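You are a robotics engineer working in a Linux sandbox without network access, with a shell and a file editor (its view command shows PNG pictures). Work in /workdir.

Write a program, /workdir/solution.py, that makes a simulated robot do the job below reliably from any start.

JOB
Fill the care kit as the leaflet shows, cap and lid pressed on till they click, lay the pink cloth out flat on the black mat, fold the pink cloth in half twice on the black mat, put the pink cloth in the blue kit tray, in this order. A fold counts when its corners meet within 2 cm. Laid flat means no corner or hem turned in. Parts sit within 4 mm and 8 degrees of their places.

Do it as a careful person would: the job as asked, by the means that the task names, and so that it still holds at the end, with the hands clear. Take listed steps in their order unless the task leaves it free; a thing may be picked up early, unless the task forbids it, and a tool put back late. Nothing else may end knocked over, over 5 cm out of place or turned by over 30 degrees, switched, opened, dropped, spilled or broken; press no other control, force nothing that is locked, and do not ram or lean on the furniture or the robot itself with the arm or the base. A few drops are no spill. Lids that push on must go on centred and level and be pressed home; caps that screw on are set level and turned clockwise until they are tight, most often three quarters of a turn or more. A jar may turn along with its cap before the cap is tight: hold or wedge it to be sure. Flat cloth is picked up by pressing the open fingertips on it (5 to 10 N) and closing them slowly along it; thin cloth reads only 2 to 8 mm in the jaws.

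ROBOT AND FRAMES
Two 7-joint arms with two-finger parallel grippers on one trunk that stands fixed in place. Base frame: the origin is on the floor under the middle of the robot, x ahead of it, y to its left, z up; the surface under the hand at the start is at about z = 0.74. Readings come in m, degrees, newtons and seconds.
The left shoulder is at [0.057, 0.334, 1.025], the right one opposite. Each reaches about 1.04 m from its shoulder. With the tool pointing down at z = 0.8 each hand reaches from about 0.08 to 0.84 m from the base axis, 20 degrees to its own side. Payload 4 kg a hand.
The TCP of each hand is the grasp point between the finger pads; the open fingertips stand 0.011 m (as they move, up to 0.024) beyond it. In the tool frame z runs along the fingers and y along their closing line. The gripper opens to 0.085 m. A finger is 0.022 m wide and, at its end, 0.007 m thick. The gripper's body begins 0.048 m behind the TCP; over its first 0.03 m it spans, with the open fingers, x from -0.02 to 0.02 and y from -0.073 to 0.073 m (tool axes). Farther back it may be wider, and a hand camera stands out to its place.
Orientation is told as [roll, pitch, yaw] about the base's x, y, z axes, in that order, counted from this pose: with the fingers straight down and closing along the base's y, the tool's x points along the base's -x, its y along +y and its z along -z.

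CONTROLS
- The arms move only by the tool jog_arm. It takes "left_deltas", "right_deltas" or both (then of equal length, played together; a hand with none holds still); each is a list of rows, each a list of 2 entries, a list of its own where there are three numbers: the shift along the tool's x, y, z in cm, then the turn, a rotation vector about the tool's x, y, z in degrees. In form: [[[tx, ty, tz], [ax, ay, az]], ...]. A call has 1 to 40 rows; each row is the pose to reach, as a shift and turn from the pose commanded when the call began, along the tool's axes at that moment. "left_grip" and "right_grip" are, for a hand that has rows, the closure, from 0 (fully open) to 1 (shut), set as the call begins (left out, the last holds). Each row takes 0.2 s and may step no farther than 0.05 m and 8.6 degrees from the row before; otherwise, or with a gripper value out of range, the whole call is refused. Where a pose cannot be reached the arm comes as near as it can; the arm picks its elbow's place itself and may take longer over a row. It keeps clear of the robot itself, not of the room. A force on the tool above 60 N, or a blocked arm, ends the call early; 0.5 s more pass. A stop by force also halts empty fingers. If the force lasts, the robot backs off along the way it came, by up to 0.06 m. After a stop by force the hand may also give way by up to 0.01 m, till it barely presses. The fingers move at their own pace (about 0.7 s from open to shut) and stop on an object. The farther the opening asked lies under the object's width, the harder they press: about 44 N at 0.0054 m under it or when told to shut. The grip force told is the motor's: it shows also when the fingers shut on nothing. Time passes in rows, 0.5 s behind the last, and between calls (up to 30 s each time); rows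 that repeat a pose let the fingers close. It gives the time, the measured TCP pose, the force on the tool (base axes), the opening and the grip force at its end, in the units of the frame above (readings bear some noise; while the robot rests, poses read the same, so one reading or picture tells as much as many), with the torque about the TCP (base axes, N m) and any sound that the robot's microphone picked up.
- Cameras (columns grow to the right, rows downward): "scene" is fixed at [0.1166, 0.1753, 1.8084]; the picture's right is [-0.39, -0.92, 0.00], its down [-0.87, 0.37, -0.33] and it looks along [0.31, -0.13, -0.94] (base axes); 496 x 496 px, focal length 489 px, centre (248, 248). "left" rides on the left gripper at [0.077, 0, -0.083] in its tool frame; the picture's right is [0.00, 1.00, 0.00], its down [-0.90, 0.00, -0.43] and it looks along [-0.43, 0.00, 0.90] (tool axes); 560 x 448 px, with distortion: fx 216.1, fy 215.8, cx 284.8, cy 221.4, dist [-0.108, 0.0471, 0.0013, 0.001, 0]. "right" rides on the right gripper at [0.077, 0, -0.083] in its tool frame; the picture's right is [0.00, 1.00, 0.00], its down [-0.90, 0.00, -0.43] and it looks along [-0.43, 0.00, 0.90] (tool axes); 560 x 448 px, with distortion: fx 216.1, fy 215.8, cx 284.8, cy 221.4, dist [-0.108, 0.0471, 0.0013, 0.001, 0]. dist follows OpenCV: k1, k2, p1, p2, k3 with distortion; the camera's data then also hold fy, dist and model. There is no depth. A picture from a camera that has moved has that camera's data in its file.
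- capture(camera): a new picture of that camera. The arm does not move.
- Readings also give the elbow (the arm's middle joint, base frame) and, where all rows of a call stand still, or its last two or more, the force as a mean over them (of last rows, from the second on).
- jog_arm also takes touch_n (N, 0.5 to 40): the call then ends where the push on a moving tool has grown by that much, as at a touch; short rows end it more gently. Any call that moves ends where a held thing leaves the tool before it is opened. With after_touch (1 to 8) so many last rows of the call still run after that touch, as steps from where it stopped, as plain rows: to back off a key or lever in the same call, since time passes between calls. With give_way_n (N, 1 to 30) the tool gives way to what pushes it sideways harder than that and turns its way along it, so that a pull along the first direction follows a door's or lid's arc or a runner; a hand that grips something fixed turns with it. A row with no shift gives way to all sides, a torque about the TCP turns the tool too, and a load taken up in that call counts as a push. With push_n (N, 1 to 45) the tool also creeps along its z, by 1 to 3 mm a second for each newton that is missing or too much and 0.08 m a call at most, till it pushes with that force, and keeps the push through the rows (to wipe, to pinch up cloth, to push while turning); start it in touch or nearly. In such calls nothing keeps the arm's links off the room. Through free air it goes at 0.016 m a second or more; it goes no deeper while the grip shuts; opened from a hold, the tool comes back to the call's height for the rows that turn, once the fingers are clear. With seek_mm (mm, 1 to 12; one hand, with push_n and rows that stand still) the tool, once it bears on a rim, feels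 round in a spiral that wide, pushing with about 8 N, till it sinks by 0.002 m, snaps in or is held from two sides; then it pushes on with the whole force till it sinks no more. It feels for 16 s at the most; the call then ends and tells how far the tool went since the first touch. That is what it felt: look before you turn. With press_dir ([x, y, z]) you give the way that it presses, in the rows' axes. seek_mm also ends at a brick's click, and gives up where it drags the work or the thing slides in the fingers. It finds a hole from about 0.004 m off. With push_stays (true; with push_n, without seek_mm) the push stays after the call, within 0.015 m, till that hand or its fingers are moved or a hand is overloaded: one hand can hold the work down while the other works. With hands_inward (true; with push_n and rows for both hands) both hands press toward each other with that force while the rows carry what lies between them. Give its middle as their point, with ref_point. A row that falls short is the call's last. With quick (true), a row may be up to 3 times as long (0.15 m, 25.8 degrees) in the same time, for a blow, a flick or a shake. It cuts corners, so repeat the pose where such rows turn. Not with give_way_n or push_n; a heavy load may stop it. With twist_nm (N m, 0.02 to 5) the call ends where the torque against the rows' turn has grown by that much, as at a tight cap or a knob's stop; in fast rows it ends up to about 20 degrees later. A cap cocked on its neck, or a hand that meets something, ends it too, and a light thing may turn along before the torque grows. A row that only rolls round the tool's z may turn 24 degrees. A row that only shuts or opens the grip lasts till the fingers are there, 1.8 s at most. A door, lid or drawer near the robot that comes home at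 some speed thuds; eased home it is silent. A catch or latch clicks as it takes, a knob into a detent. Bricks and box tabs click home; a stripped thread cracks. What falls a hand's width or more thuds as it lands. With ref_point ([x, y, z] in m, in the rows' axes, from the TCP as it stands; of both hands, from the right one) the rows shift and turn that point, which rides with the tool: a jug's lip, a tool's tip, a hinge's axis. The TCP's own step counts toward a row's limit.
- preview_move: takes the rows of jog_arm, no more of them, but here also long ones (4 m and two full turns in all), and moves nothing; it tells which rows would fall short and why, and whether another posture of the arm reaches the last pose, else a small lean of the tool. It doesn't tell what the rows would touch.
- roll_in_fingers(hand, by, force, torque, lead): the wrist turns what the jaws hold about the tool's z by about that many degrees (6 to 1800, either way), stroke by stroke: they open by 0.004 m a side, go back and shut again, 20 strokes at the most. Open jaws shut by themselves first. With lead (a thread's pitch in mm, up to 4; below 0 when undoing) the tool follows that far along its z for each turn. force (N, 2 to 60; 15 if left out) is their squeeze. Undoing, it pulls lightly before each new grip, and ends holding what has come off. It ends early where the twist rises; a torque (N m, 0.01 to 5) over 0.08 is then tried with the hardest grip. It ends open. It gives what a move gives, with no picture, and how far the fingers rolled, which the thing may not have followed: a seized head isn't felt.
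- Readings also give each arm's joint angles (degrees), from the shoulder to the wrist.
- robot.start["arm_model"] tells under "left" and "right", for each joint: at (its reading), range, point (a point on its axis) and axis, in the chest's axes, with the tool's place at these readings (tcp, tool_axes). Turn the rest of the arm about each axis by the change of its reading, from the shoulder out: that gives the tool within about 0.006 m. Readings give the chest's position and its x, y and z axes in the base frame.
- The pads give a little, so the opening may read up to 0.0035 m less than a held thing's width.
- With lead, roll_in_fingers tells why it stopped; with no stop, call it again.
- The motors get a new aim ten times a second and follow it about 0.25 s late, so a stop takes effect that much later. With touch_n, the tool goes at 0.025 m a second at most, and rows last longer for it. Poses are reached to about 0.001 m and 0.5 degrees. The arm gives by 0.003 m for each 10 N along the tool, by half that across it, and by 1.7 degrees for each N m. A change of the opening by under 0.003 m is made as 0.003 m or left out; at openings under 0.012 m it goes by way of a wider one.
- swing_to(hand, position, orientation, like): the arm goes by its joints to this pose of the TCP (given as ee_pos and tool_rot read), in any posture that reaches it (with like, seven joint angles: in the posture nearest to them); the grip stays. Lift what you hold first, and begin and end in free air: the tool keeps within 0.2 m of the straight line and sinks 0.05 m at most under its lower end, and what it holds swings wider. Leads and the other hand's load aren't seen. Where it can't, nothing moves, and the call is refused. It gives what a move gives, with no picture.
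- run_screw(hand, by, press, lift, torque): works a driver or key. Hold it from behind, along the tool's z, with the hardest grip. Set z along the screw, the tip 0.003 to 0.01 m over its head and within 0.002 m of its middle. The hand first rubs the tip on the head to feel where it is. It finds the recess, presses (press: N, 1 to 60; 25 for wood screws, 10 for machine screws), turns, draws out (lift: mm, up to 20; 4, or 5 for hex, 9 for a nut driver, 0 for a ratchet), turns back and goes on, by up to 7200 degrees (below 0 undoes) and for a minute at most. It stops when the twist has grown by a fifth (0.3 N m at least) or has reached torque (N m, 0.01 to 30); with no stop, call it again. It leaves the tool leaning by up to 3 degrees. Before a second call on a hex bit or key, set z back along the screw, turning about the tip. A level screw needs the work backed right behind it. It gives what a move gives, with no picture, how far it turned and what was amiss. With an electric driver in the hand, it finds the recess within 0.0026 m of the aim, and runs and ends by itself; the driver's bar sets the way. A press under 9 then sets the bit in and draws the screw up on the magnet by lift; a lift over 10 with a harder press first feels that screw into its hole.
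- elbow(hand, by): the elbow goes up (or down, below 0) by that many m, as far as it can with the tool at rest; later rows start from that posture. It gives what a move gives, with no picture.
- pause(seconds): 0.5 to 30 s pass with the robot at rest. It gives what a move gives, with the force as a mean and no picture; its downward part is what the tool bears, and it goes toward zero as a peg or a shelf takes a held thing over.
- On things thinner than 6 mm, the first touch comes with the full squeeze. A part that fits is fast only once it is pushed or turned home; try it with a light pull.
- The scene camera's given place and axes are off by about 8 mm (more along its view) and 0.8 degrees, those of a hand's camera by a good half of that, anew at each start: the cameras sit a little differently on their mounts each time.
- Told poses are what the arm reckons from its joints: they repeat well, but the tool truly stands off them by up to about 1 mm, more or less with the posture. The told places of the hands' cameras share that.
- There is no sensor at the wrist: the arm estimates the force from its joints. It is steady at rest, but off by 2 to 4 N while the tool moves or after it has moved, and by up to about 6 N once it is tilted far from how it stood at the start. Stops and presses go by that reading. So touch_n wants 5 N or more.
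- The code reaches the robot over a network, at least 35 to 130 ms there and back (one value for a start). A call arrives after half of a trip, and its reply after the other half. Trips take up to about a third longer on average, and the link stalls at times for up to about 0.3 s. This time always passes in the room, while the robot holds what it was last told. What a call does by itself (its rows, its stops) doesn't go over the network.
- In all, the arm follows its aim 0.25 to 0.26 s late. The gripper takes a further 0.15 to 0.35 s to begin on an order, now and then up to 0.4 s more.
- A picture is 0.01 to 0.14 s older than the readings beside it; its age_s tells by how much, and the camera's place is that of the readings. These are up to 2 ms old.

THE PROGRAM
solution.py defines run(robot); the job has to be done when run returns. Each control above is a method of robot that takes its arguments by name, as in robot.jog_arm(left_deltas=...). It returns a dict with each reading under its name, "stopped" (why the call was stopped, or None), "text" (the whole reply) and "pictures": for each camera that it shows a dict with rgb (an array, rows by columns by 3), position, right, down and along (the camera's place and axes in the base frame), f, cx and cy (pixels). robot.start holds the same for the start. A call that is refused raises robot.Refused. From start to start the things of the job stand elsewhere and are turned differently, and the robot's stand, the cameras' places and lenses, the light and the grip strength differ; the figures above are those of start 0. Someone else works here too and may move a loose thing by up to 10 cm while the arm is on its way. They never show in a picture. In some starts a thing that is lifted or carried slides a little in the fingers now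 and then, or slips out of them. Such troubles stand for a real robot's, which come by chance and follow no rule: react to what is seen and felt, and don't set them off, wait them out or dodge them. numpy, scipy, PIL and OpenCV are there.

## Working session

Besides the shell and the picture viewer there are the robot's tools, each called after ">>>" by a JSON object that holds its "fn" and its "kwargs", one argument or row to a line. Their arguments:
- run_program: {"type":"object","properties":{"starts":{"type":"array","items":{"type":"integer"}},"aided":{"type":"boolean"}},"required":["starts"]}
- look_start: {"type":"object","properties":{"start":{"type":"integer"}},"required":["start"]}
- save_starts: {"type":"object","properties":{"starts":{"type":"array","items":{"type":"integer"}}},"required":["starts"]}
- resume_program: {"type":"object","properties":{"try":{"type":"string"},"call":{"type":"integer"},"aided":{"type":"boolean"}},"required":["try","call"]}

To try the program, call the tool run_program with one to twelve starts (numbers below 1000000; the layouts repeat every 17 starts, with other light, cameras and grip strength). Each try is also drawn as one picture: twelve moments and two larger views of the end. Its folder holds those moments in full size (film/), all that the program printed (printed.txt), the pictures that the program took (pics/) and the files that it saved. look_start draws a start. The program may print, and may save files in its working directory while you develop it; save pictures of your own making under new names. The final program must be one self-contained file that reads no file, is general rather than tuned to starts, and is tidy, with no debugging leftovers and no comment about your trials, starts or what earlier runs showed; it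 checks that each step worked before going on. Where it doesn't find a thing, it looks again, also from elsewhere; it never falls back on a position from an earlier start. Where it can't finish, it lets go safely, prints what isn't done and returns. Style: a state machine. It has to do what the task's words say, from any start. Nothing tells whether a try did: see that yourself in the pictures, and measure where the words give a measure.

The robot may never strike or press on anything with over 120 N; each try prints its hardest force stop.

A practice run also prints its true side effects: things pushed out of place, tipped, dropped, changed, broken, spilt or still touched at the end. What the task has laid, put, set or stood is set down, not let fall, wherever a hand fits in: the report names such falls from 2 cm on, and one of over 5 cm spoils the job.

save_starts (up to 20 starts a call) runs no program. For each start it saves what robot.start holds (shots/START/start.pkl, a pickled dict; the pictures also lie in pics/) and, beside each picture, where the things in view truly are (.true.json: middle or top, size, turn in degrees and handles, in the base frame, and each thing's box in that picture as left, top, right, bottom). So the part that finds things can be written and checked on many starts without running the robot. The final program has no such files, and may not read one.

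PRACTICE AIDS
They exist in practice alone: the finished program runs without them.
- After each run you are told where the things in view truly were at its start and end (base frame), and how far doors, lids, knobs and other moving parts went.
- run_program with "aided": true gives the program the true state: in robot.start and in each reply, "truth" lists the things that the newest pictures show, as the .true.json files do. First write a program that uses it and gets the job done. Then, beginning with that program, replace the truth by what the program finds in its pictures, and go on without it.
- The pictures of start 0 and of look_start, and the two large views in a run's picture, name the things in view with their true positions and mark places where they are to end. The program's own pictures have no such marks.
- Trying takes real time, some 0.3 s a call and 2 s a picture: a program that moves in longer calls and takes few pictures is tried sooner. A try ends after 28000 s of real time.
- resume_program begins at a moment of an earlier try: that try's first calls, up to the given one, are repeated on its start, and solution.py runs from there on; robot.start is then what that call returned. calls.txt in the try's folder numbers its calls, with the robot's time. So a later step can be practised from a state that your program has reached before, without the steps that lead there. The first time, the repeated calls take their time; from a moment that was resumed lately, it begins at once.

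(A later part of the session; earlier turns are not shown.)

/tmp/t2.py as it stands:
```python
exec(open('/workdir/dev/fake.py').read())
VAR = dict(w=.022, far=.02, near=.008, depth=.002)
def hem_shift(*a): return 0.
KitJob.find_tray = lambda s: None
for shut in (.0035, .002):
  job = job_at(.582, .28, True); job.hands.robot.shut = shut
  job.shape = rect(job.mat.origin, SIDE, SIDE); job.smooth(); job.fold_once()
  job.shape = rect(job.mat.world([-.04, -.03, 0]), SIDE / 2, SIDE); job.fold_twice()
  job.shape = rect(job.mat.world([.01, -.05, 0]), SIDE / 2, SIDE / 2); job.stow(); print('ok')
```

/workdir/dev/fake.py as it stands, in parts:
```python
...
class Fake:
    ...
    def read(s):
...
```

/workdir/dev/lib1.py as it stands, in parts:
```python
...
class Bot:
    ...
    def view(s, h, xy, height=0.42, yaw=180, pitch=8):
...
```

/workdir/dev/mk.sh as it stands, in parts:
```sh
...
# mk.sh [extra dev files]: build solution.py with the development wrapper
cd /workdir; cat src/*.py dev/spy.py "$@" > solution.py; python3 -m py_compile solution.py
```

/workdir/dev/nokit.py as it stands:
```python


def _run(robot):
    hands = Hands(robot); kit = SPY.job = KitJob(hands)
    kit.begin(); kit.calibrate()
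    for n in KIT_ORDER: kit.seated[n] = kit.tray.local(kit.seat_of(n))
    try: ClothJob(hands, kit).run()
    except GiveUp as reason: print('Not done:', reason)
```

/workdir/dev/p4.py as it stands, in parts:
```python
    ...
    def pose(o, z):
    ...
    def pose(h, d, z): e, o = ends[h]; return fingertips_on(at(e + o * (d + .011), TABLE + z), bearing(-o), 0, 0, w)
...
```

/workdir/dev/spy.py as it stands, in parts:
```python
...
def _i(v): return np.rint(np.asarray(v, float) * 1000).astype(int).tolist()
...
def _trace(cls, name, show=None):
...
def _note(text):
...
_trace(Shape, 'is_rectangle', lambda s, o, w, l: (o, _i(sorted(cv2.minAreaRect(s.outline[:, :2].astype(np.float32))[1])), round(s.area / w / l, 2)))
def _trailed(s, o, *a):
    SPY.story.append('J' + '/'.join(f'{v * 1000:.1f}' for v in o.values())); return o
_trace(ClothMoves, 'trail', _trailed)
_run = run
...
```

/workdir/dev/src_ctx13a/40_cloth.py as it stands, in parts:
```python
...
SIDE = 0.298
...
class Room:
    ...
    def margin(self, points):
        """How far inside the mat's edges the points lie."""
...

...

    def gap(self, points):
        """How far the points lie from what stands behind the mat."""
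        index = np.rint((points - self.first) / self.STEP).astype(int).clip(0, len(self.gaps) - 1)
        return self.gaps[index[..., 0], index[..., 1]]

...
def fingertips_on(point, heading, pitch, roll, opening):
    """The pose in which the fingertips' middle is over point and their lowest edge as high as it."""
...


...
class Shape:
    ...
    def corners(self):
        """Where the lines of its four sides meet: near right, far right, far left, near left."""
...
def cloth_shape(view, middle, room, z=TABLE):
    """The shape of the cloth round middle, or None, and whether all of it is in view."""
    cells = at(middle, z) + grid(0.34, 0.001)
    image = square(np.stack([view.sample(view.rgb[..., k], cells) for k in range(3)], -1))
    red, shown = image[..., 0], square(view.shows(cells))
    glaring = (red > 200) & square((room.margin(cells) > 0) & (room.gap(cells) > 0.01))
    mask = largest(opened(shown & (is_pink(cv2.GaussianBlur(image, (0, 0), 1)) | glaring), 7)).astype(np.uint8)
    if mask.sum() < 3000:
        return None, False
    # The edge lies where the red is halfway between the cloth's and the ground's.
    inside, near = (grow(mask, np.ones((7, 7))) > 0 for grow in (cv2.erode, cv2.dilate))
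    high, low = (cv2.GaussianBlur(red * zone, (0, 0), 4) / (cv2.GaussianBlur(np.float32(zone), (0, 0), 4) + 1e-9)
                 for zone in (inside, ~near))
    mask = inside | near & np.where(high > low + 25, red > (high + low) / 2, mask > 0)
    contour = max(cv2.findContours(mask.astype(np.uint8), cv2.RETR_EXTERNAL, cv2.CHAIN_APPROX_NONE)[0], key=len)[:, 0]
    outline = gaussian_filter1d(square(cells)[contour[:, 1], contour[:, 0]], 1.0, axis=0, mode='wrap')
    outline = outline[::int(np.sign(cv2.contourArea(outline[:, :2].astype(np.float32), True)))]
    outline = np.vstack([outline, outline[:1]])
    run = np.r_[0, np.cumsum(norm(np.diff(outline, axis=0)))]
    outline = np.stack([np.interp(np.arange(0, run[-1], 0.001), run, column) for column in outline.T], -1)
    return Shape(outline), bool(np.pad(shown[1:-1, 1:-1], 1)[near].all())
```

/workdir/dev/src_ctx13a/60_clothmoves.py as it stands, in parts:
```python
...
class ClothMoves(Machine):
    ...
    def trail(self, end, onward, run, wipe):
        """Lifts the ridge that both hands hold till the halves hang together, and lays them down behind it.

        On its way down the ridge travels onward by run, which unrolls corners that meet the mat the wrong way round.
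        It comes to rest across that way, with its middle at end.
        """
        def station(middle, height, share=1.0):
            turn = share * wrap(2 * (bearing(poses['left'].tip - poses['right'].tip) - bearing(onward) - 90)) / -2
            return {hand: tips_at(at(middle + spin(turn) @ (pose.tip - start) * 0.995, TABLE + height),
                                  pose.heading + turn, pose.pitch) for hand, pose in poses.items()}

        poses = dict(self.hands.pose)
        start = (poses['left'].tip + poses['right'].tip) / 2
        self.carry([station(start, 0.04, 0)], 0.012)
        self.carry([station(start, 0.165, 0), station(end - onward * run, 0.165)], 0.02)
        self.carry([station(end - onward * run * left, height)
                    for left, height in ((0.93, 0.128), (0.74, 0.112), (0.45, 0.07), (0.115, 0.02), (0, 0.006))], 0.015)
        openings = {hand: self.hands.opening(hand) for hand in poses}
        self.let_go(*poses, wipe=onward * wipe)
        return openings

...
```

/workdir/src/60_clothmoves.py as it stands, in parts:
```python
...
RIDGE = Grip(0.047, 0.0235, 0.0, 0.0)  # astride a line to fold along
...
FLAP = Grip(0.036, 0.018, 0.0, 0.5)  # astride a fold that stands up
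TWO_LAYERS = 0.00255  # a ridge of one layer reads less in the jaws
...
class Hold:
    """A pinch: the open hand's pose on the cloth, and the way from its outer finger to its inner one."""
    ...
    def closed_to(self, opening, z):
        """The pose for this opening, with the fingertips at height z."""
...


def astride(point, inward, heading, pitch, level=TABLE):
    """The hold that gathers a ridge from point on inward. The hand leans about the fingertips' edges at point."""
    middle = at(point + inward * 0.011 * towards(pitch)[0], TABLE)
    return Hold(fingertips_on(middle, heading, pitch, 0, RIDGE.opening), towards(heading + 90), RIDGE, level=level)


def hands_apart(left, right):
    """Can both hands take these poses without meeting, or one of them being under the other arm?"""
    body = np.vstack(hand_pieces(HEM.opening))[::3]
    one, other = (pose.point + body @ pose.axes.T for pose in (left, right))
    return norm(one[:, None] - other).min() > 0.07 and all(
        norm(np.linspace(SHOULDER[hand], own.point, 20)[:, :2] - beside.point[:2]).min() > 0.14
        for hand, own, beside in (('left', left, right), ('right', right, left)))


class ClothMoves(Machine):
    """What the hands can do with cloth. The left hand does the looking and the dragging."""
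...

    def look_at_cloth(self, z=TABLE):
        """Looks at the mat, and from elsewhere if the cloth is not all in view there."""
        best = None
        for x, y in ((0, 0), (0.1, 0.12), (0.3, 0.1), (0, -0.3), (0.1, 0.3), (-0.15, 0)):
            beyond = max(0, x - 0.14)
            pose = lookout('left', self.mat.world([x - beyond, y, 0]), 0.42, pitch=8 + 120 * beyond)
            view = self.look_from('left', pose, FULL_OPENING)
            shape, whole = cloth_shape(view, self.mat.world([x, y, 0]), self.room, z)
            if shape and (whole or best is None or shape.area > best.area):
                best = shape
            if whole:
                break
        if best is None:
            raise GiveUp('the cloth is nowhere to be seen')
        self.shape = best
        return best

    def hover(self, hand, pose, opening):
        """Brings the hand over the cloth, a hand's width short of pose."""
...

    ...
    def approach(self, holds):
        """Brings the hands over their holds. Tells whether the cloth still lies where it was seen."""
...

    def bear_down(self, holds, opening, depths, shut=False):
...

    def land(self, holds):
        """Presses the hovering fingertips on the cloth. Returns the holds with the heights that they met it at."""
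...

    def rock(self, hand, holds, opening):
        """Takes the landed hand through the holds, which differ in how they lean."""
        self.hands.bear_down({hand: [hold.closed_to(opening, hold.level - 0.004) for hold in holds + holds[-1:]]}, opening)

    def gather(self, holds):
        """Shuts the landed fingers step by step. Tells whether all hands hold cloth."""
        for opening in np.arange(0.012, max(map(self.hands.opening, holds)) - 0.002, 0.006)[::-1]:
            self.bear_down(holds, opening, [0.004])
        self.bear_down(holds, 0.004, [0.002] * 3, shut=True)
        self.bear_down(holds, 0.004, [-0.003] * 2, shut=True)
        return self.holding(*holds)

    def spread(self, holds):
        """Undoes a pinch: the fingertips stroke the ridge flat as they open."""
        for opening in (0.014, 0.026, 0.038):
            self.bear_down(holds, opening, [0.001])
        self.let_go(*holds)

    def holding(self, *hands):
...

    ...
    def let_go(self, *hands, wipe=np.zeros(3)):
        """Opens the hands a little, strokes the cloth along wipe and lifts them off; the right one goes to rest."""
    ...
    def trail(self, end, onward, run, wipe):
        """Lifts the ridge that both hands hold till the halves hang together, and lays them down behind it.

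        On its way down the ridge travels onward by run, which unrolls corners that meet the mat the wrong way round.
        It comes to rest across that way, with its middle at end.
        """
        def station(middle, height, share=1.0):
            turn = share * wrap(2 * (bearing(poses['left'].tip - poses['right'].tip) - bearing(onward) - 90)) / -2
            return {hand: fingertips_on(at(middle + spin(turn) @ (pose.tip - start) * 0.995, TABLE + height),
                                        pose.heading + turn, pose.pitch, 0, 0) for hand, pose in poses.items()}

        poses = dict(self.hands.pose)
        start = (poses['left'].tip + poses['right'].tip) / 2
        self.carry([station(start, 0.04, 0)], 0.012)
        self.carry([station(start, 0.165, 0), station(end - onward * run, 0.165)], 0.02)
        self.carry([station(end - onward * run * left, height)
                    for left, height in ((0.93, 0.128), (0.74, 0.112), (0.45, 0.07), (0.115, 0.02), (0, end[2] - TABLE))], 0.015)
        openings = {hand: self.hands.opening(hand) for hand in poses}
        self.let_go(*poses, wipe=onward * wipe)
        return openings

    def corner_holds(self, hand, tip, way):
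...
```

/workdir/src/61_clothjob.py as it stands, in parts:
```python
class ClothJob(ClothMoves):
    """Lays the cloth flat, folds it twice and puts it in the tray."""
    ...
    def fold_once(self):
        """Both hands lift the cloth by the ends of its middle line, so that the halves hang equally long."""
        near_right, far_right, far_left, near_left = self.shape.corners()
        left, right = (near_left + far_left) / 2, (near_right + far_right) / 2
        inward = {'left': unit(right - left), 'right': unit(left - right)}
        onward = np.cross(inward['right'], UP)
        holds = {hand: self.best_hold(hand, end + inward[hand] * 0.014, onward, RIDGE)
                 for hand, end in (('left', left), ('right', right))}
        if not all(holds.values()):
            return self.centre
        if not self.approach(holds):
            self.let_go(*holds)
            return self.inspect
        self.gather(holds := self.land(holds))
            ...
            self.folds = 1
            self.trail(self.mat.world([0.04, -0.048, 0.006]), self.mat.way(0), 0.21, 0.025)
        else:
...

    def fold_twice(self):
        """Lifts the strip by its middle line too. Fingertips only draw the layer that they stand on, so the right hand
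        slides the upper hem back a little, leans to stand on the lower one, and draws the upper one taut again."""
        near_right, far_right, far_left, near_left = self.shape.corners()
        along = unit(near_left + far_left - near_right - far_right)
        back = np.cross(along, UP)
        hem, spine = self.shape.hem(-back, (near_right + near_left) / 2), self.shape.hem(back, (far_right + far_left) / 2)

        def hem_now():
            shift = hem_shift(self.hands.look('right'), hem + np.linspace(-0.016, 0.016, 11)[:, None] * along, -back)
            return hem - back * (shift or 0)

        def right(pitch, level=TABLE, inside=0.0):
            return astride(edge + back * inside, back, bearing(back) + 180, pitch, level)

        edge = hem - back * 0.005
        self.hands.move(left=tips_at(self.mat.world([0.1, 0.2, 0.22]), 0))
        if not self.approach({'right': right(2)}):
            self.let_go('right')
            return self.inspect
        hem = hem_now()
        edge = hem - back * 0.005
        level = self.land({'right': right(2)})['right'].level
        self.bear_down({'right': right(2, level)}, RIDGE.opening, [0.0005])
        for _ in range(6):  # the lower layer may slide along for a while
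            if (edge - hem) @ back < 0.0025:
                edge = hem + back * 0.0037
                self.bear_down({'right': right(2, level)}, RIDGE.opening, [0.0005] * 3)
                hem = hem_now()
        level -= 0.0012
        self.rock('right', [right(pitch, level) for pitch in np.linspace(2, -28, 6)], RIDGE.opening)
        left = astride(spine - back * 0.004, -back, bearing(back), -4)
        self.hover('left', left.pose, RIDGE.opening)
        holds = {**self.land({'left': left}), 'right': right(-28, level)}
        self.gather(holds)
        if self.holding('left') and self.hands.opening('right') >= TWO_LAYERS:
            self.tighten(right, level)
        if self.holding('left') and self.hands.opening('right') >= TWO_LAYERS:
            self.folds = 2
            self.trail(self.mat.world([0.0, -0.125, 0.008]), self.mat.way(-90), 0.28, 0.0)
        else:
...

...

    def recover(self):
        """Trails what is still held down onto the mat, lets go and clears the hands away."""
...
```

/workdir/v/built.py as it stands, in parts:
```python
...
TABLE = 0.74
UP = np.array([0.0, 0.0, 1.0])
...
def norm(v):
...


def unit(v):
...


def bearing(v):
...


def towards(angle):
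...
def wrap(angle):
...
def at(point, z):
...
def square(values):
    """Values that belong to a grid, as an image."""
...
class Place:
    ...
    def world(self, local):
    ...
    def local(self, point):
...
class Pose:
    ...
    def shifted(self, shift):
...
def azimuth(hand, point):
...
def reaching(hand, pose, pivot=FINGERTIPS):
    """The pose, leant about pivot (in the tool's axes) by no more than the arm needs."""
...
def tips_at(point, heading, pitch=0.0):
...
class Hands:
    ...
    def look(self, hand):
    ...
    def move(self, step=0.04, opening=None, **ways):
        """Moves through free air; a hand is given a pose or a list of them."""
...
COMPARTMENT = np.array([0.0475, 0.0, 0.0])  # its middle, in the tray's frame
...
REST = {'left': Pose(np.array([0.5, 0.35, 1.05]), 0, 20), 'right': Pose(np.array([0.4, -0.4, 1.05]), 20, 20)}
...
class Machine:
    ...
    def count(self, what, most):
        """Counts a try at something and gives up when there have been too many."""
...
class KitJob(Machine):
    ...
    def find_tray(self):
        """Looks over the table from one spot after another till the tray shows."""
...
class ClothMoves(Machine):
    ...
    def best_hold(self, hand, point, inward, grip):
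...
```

View /workdir/v/m.png

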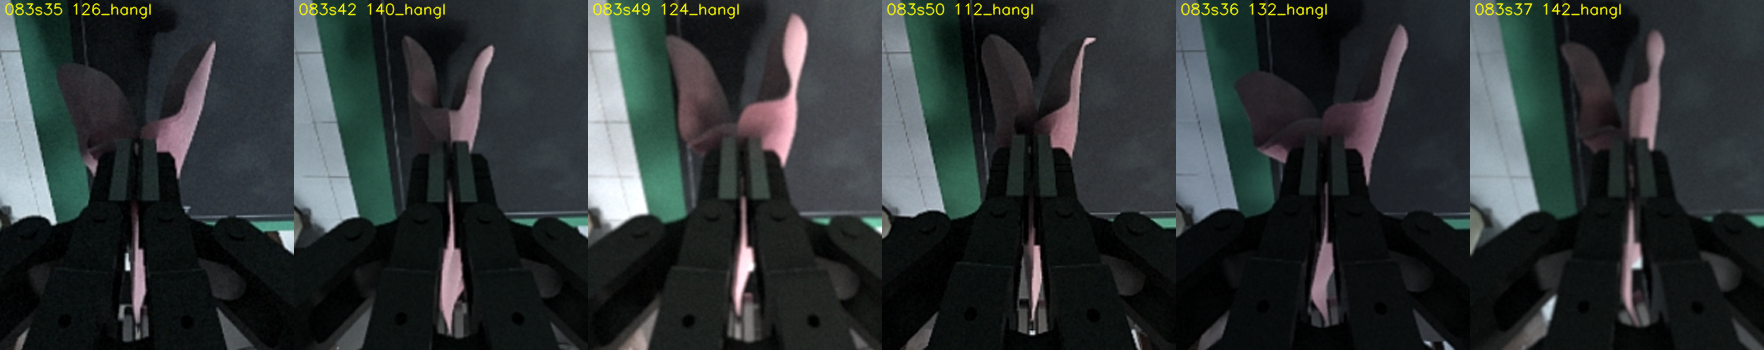

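```bash
cd /workdir && python3 - <<'E'
p='src/61_clothjob.py'; s=open(p).read()
a=s.index("    def fold_twice(self):"); b=s.index("    def recover(self):")
s=s[:a]+'''    def fold_twice(self):
        """Lifts the strip by its middle line too: the left hand at the first fold, the right at both open hems."""
        self.count('fold the cloth again', 5)
        near_right, far_right, far_left, near_left = self.shape.corners()
        back = np.cross(unit(near_left + far_left - near_right - far_right), UP)
        hem, fold = self.shape.hem(-back, (near_right + near_left) / 2), self.shape.hem(back, (far_right + far_left) / 2)
        self.hands.move(left=tips_at(self.mat.world([0.1, 0.2, 0.22]), 0))
        if not self.approach({'right': astride('right', hem, back, 2)}):
            self.let_go('right')
            return self.inspect
        right, left = self.stand_on_lower_hem(hem, back), astride('left', fold - back * VAR['inside'], -back, VAR['pitch'])
        self.hover('left', left.pose, RIDGE.opening)
        holds = {**self.land({'left': left}), 'right': right}
        if self.gather(holds) and self.hands.opening('right') > TWO_LAYERS and self.draw_taut(right, back):
            self.folds = 2
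            self.trail(self.mat.world([0.0, -0.125, 0]), self.mat.way(-90), 0.28, 0.0)
        else:
            self.spread(holds)
        return self.inspect

    # ---- putting it in the tray

    def stow(self):
        """Draws the folded cloth by its last fold over the tray's rim, so that its layers never hang free."""
        tries = self.count('put the cloth in the tray', 6)
        self.hands.move(left=REST['left'])
        self.kit.find_tray()
        near_right, far_right, *_ = self.shape.corners()
        tray, along = self.kit.tray, unit(far_right - near_right)
        inward = np.cross(UP, along)
        fold = self.shape.hem(-inward, (near_right + far_right) / 2)
        entered = self.room.in_tray(fold, 0.02)
        hold = Hold(reaching('right', fingertips_on(at(fold, TABLE), bearing(along), 0, 0, FLAP.opening)), inward, FLAP)
        if not self.approach({'right': hold}) or not self.pinch_flap(hold, max(0.007 - 0.002 * tries, 0.001) + 0.004 * entered):
            self.let_go('right')
            return self.check_stowed
        way = [at(self.hands.pose['right'].tip - inward * 0.005, TABLE + 0.03)] + [
            tray.world(COMPARTMENT + [0, y, z]) for y, z in ((0.144, 0.075), (-0.006, 0.075), (-0.041, 0.04), (-0.066, 0.011))]
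        self.hands.move(right=[tips_at(point, tray.turn) for point in way[:1] + way[1 + 2 * entered:]], step=0.015)
        self.let_go('right')
        return self.check_stowed

    def check_stowed(self):
        shape = self.look_at_cloth(TABLE + 0.008, self.mat.local(self.kit.tray.world(COMPARTMENT + [0, 0.05, 0]))[:2])
        return self.finish if self.room.in_tray(shape.outline, -0.004).all() else self.stow

    def finish(self):
        self.hands.move(left=REST['left'])

'''+s[b:]
s=s.replace('''        near_right, far_right, far_left, near_left = self.shape.corners()
        left, right = (near_left + far_left) / 2, (near_right + far_right) / 2
''','''        near_right, far_right, far_left, near_left = self.shape.corners()
        # Wrinkles run along the longer diagonal, so a side's slack lies in its half toward that.
        skew = np.clip((norm(far_right - near_left) - norm(far_left - near_right)) / 0.01, -0.6, 0.6)
        left, right = ((near + far) / 2 + unit(far - near) * share * max(0, SIDE - norm(far - near)) / 2
                       for near, far, share in ((near_left, far_left, -skew), (near_right, far_right, skew)))
''')
s=s.replace("self.mat.world([0.04, -0.048, 0.006])","self.mat.world([0.04, -0.048, 0])")
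open(p,'w').write(s)

p='src/60_clothmoves.py'; s=open(p).read()
s=s.replace("(0, end[2] - TABLE))], 0.015)","(0, 0.006))], 0.015)")
a=s.index("def astride("); b=s.index("def hands_apart")
s=s[:a]+'''def astride(hand, point, inward, pitch, level=TABLE):
    """The hold that gathers a ridge from point on inward. The hand leans about the fingertips' edges at point."""
    ahead = azimuth(hand, point)
    heading = ahead + wrap(bearing(-inward) - ahead)
    middle = at(point + inward * 0.011 * towards(pitch)[0], TABLE)
    return Hold(fingertips_on(middle, heading, pitch, 0, RIDGE.opening), towards(heading + 90), RIDGE, level=level)


'''+s[b:]
s=s.replace('''    def look_at_cloth(self, z=TABLE):
        """Looks at the mat, and from elsewhere if the cloth is not all in view there."""
        best = None
        for x, y in ((0, 0), (0.1, 0.12),''','''    def look_at_cloth(self, z, *likely):
        """Looks at the likely spots (in the mat's frame), then from elsewhere till the cloth is all in view."""
        best = None
        for x, y in (*likely, (0, 0), (0.1, 0.12),''')
a=s.index("    def rock(self"); b=s.index("    def gather(self")
s=s[:a]+s[b:]
s=s.replace('''    def spread(self, holds):''','''    def stand_on_lower_hem(self, hem, back):
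        """Fingertips only draw the layer that they stand on. So the hovering right hand slides the upper of two layers
        back from their hem, then leans till the fingertips' outer edges stand on the lower one. Returns that hold."""
        def hem_now():
            points = hem + np.linspace(-0.016, 0.016, 11)[:, None] * np.cross(UP, back)
            return hem - back * (hem_shift(self.hands.look('right'), points, -back) or 0)

        hem = hem_now()
        edge = hem - back * 0.005
        hold = self.land({'right': astride('right', edge, back, 2)})['right']
        self.bear_down({'right': hold}, RIDGE.opening, [0.0005])
        for _ in range(6):  # the lower layer may slide along for a while
            if (edge - hem) @ back < 0.0025:
                edge = hem + back * 0.0037
                self.bear_down({'right': astride('right', edge, back, 2, hold.level)}, RIDGE.opening, [0.0005] * 3)
                hem = hem_now()
        leaning = [astride('right', edge, back, pitch, hold.level - 0.0012) for pitch in (2, -4, -10, -16, -22, -28, -28)]
        self.hands.bear_down({'right': [hold.closed_to(RIDGE.opening, hold.level - 0.004) for hold in leaning]})
        return leaning[-1]

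    def draw_taut(self, hold, back):
        """The right hand strokes its ridge's upper layer out to the hem again. Tells whether it then holds the ridge."""
        stroke = [(11, 7), (22, 7), (22, 2), (22, -1), (22, -1), (17, -1), (11, -1), (6, -1), (6, -1), (6, 2), (6, 5), (1, 5), (1, 4)]
        for opening, steps in ((VAR['w'], [(0, 4)] * 3), (VAR['w'], stroke), (0.0, [(1, 4)] * 4)):  # mm back and up
            self.hands.bear_down({'right': [hold.closed_to(opening, hold.level + z / 1000).shifted(back * x / 1000)
                                            for x, z in steps]}, opening)
        return self.holding('right')

    def pinch_flap(self, hold, height):
        """Shuts the hovering right hand on a fold, with the fingertips at this height. Tells whether it holds it."""
        self.hands.move(right=hold.closed_to(FLAP.opening, TABLE + 0.02), step=0.012)
        for opening in (FLAP.opening, 0.027, 0.018, 0.012, 0.0):
            self.hands.bear_down({'right': [hold.closed_to(max(opening, 0.004), TABLE + height)] * 3}, opening)
        return self.holding('right')

    def spread(self, holds):''')
s=s.replace('''        openings = {hand: self.hands.opening(hand) for hand in poses}
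        self.let_go(*poses, wipe=onward * wipe)
        return openings
''','''        self.let_go(*poses, wipe=onward * wipe)
''')
open(p,'w').write(s)

p='src/40_cloth.py'; s=open(p).read()
s=s.replace('''    def gap(self, points):''','''    def in_tray(self, points, margin):
        """Do the points lie this far inside the tray's compartment?"""
        return (np.abs(self.kit.tray.local(points) - COMPARTMENT)[..., :2] < 0.097 - margin).all(-1)

    def gap(self, points):''')
s=s.replace("square((room.margin(cells) > 0) & (room.gap(cells) > 0.01))","square((room.margin(cells) > 0) & (room.gap(cells) > 0.01) | room.in_tray(cells, 0.004))")
open(p,'w').write(s)

p='dev/spy.py'; s=open(p).read()
s=s.replace('''def _trailed(s, o, *a):
    SPY.story.append('J' + '/'.join(f'{v * 1000:.1f}' for v in o.values())); return o
_trace(ClothMoves, 'trail', _trailed)''','''_trace(ClothMoves, 'trail', lambda s, o, *a: '')
_lg = ClothMoves.let_go
def _let_go(self, *hs, **k):
    SPY.story.append('J' + '/'.join(f'{self.hands.opening(h) * 1000:.1f}' for h in hs)); _lg(self, *hs, **k)
ClothMoves.let_go = _let_go
for _n, _t in (('draw_taut', 'R'), ('pinch_flap', 'F')): _trace(ClothMoves, _n, lambda s, o, *a, _t=_t: SPY.story.append(f'{_t}{s.hands.opening("right") * 1000:.1f}'))
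_trace(Shape, 'corners', lambda s, o: ('sides', _i(norm(o - np.roll(o, -1, 0))), 'diag', _i(norm(o[:2] - o[2:]))))
_hs0 = hem_shift
def hem_shift(*a):
    o = _hs0(*a); SPY.story.append('h-' if o is None else f'h{o * 1000:.0f}'); return o''')
open(p,'w').write(s)
E
cat > dev/e35.py <<'E'
CAP = 235
VAR = {}
VARS = [dict(w=.015, inside=-.003, pitch=-2), dict(w=.0135, inside=-.010, pitch=0), dict(w=.015, inside=.012, pitch=0)]
def shot(job, tag, hand='left'):
    v = job.hands.look(hand); cv2.imwrite(f'x_{SPY.n:03d}_{tag}.png', v.rgb[..., ::-1].astype(np.uint8)); return v
def variant(name='counter'):
    f = '/workdir/dev/' + name; n = int(open(f).read()); open(f, 'w').write(str(n + 1)); return n
_inspect0 = ClothJob.inspect
def _inspect(self):
    global CAP
    folds = self.folds
    if folds: CAP = 480
    state = _inspect0(self)
    if folds == 1 and not VAR:
        n = variant() % len(VARS); VAR.update(VARS[n]); SPY.story.append(f"V{n}")
    if folds and not self.folds: _note('REJECTED'); return None
    return state
ClothJob.inspect = _inspect
_carry = ClothMoves.carry
def _carried(self, stations, step):
    if SPY.state == 'fold_twice' and len(stations) == 1: shot(self, 'shutl', 'left')
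    _carry(self, stations, step)
    if SPY.state == 'fold_twice' and len(stations) == 1: shot(self, 'lifted', 'right'); shot(self, 'liftl', 'left')
    if SPY.state == 'fold_twice' and len(stations) == 2: shot(self, 'hangl', 'left')
ClothMoves.carry = _carried
E
sed -i 's/^VAR = .*/VAR = dict(w=.015, inside=-.003, pitch=-2)/' /tmp/t2.py; dev/mk.sh dev/nokit.py dev/e35.py; python3 /tmp/t2.py 2>&1 | tail -8 | cut -c1-200; echo 0 > dev/counter; grep -n "heading\|bearing(along)" src/61_clothjob.py | head -20; dev/seg.sh 083_start35 "STATE stow" "STATE check" 120 | sed -n 4,9p
```

```text
ok
ok
32:        for x, y, height, heading, pitch in ((0, 0, 0.26, ahead + 90, 0), (-0.03, 0, 0.26, ahead - 90, 0),
34:            views.append(self.look_from('left', lookout('left', self.mat.world([x, y, 0]), height, heading, pitch)))
212:        hold = Hold(reaching('right', fingertips_on(at(fold, TABLE), bearing(along), 0, 0, FLAP.opening)), inward, FLAP)
237:                self.hands.move(**{hand: tips_at(poses[hand].tip + shift - UP * sink, poses[hand].heading)
#137 capture right align ([575,-259],1.22,[],0.95) 
#138 t=287.0 r [579,-67,833] [0,-0,-179] w=36.4/0.0 cloth [[-67,4,1],[-75,5,2],[-71,4,3],[-64,-1,1]] 0.27 
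#139 capture right lies_in True 
#140 t=289.4 r [579,-68,768] [0,0,-179] w=36.4/0.0 cloth [[-67,4,1],[-75,5,2],[-71,4,3],[-64,-1,1]] 0.27 
#141 t=290.4 r [579,-63,768] [0,-0,-179] w=27.2/0.0 cloth [[-67,4,1],[-75,5,2],[-71,4,4],[-64,-1,1]] 0.27 
#142 t=291.9 r [579,-59,769] [0,-0,-179] w=18.5/0.2 cloth [[-67,4,1],[-75,5,2],[-72,3,4],[-64,-1,1]] 0.27 
```

```bash
cd /workdir && python3 - <<'E'
p='src/61_clothjob.py'; s=open(p).read()
s=s.replace('''        hold = Hold(reaching('right', fingertips_on(at(fold, TABLE), bearing(along), 0, 0, FLAP.opening)), inward, FLAP)
''','''        hold = self.best_hold('right', fold, inward, FLAP) or Hold(tips_at(at(fold, TABLE), bearing(along)), inward, FLAP)
        heading = hold.pose.heading + wrap(tray.turn - bearing(along))
''').replace("tips_at(point, tray.turn) for point in way[:1]","tips_at(point, heading) for point in way[:1]")
open(p,'w').write(s)
E
dev/mk.sh dev/nokit.py dev/e35.py; python3 /tmp/t2.py 2>&1 | tail -8 | cut -c1-200; echo 0 > dev/counter
```

```text
ok
ok
```

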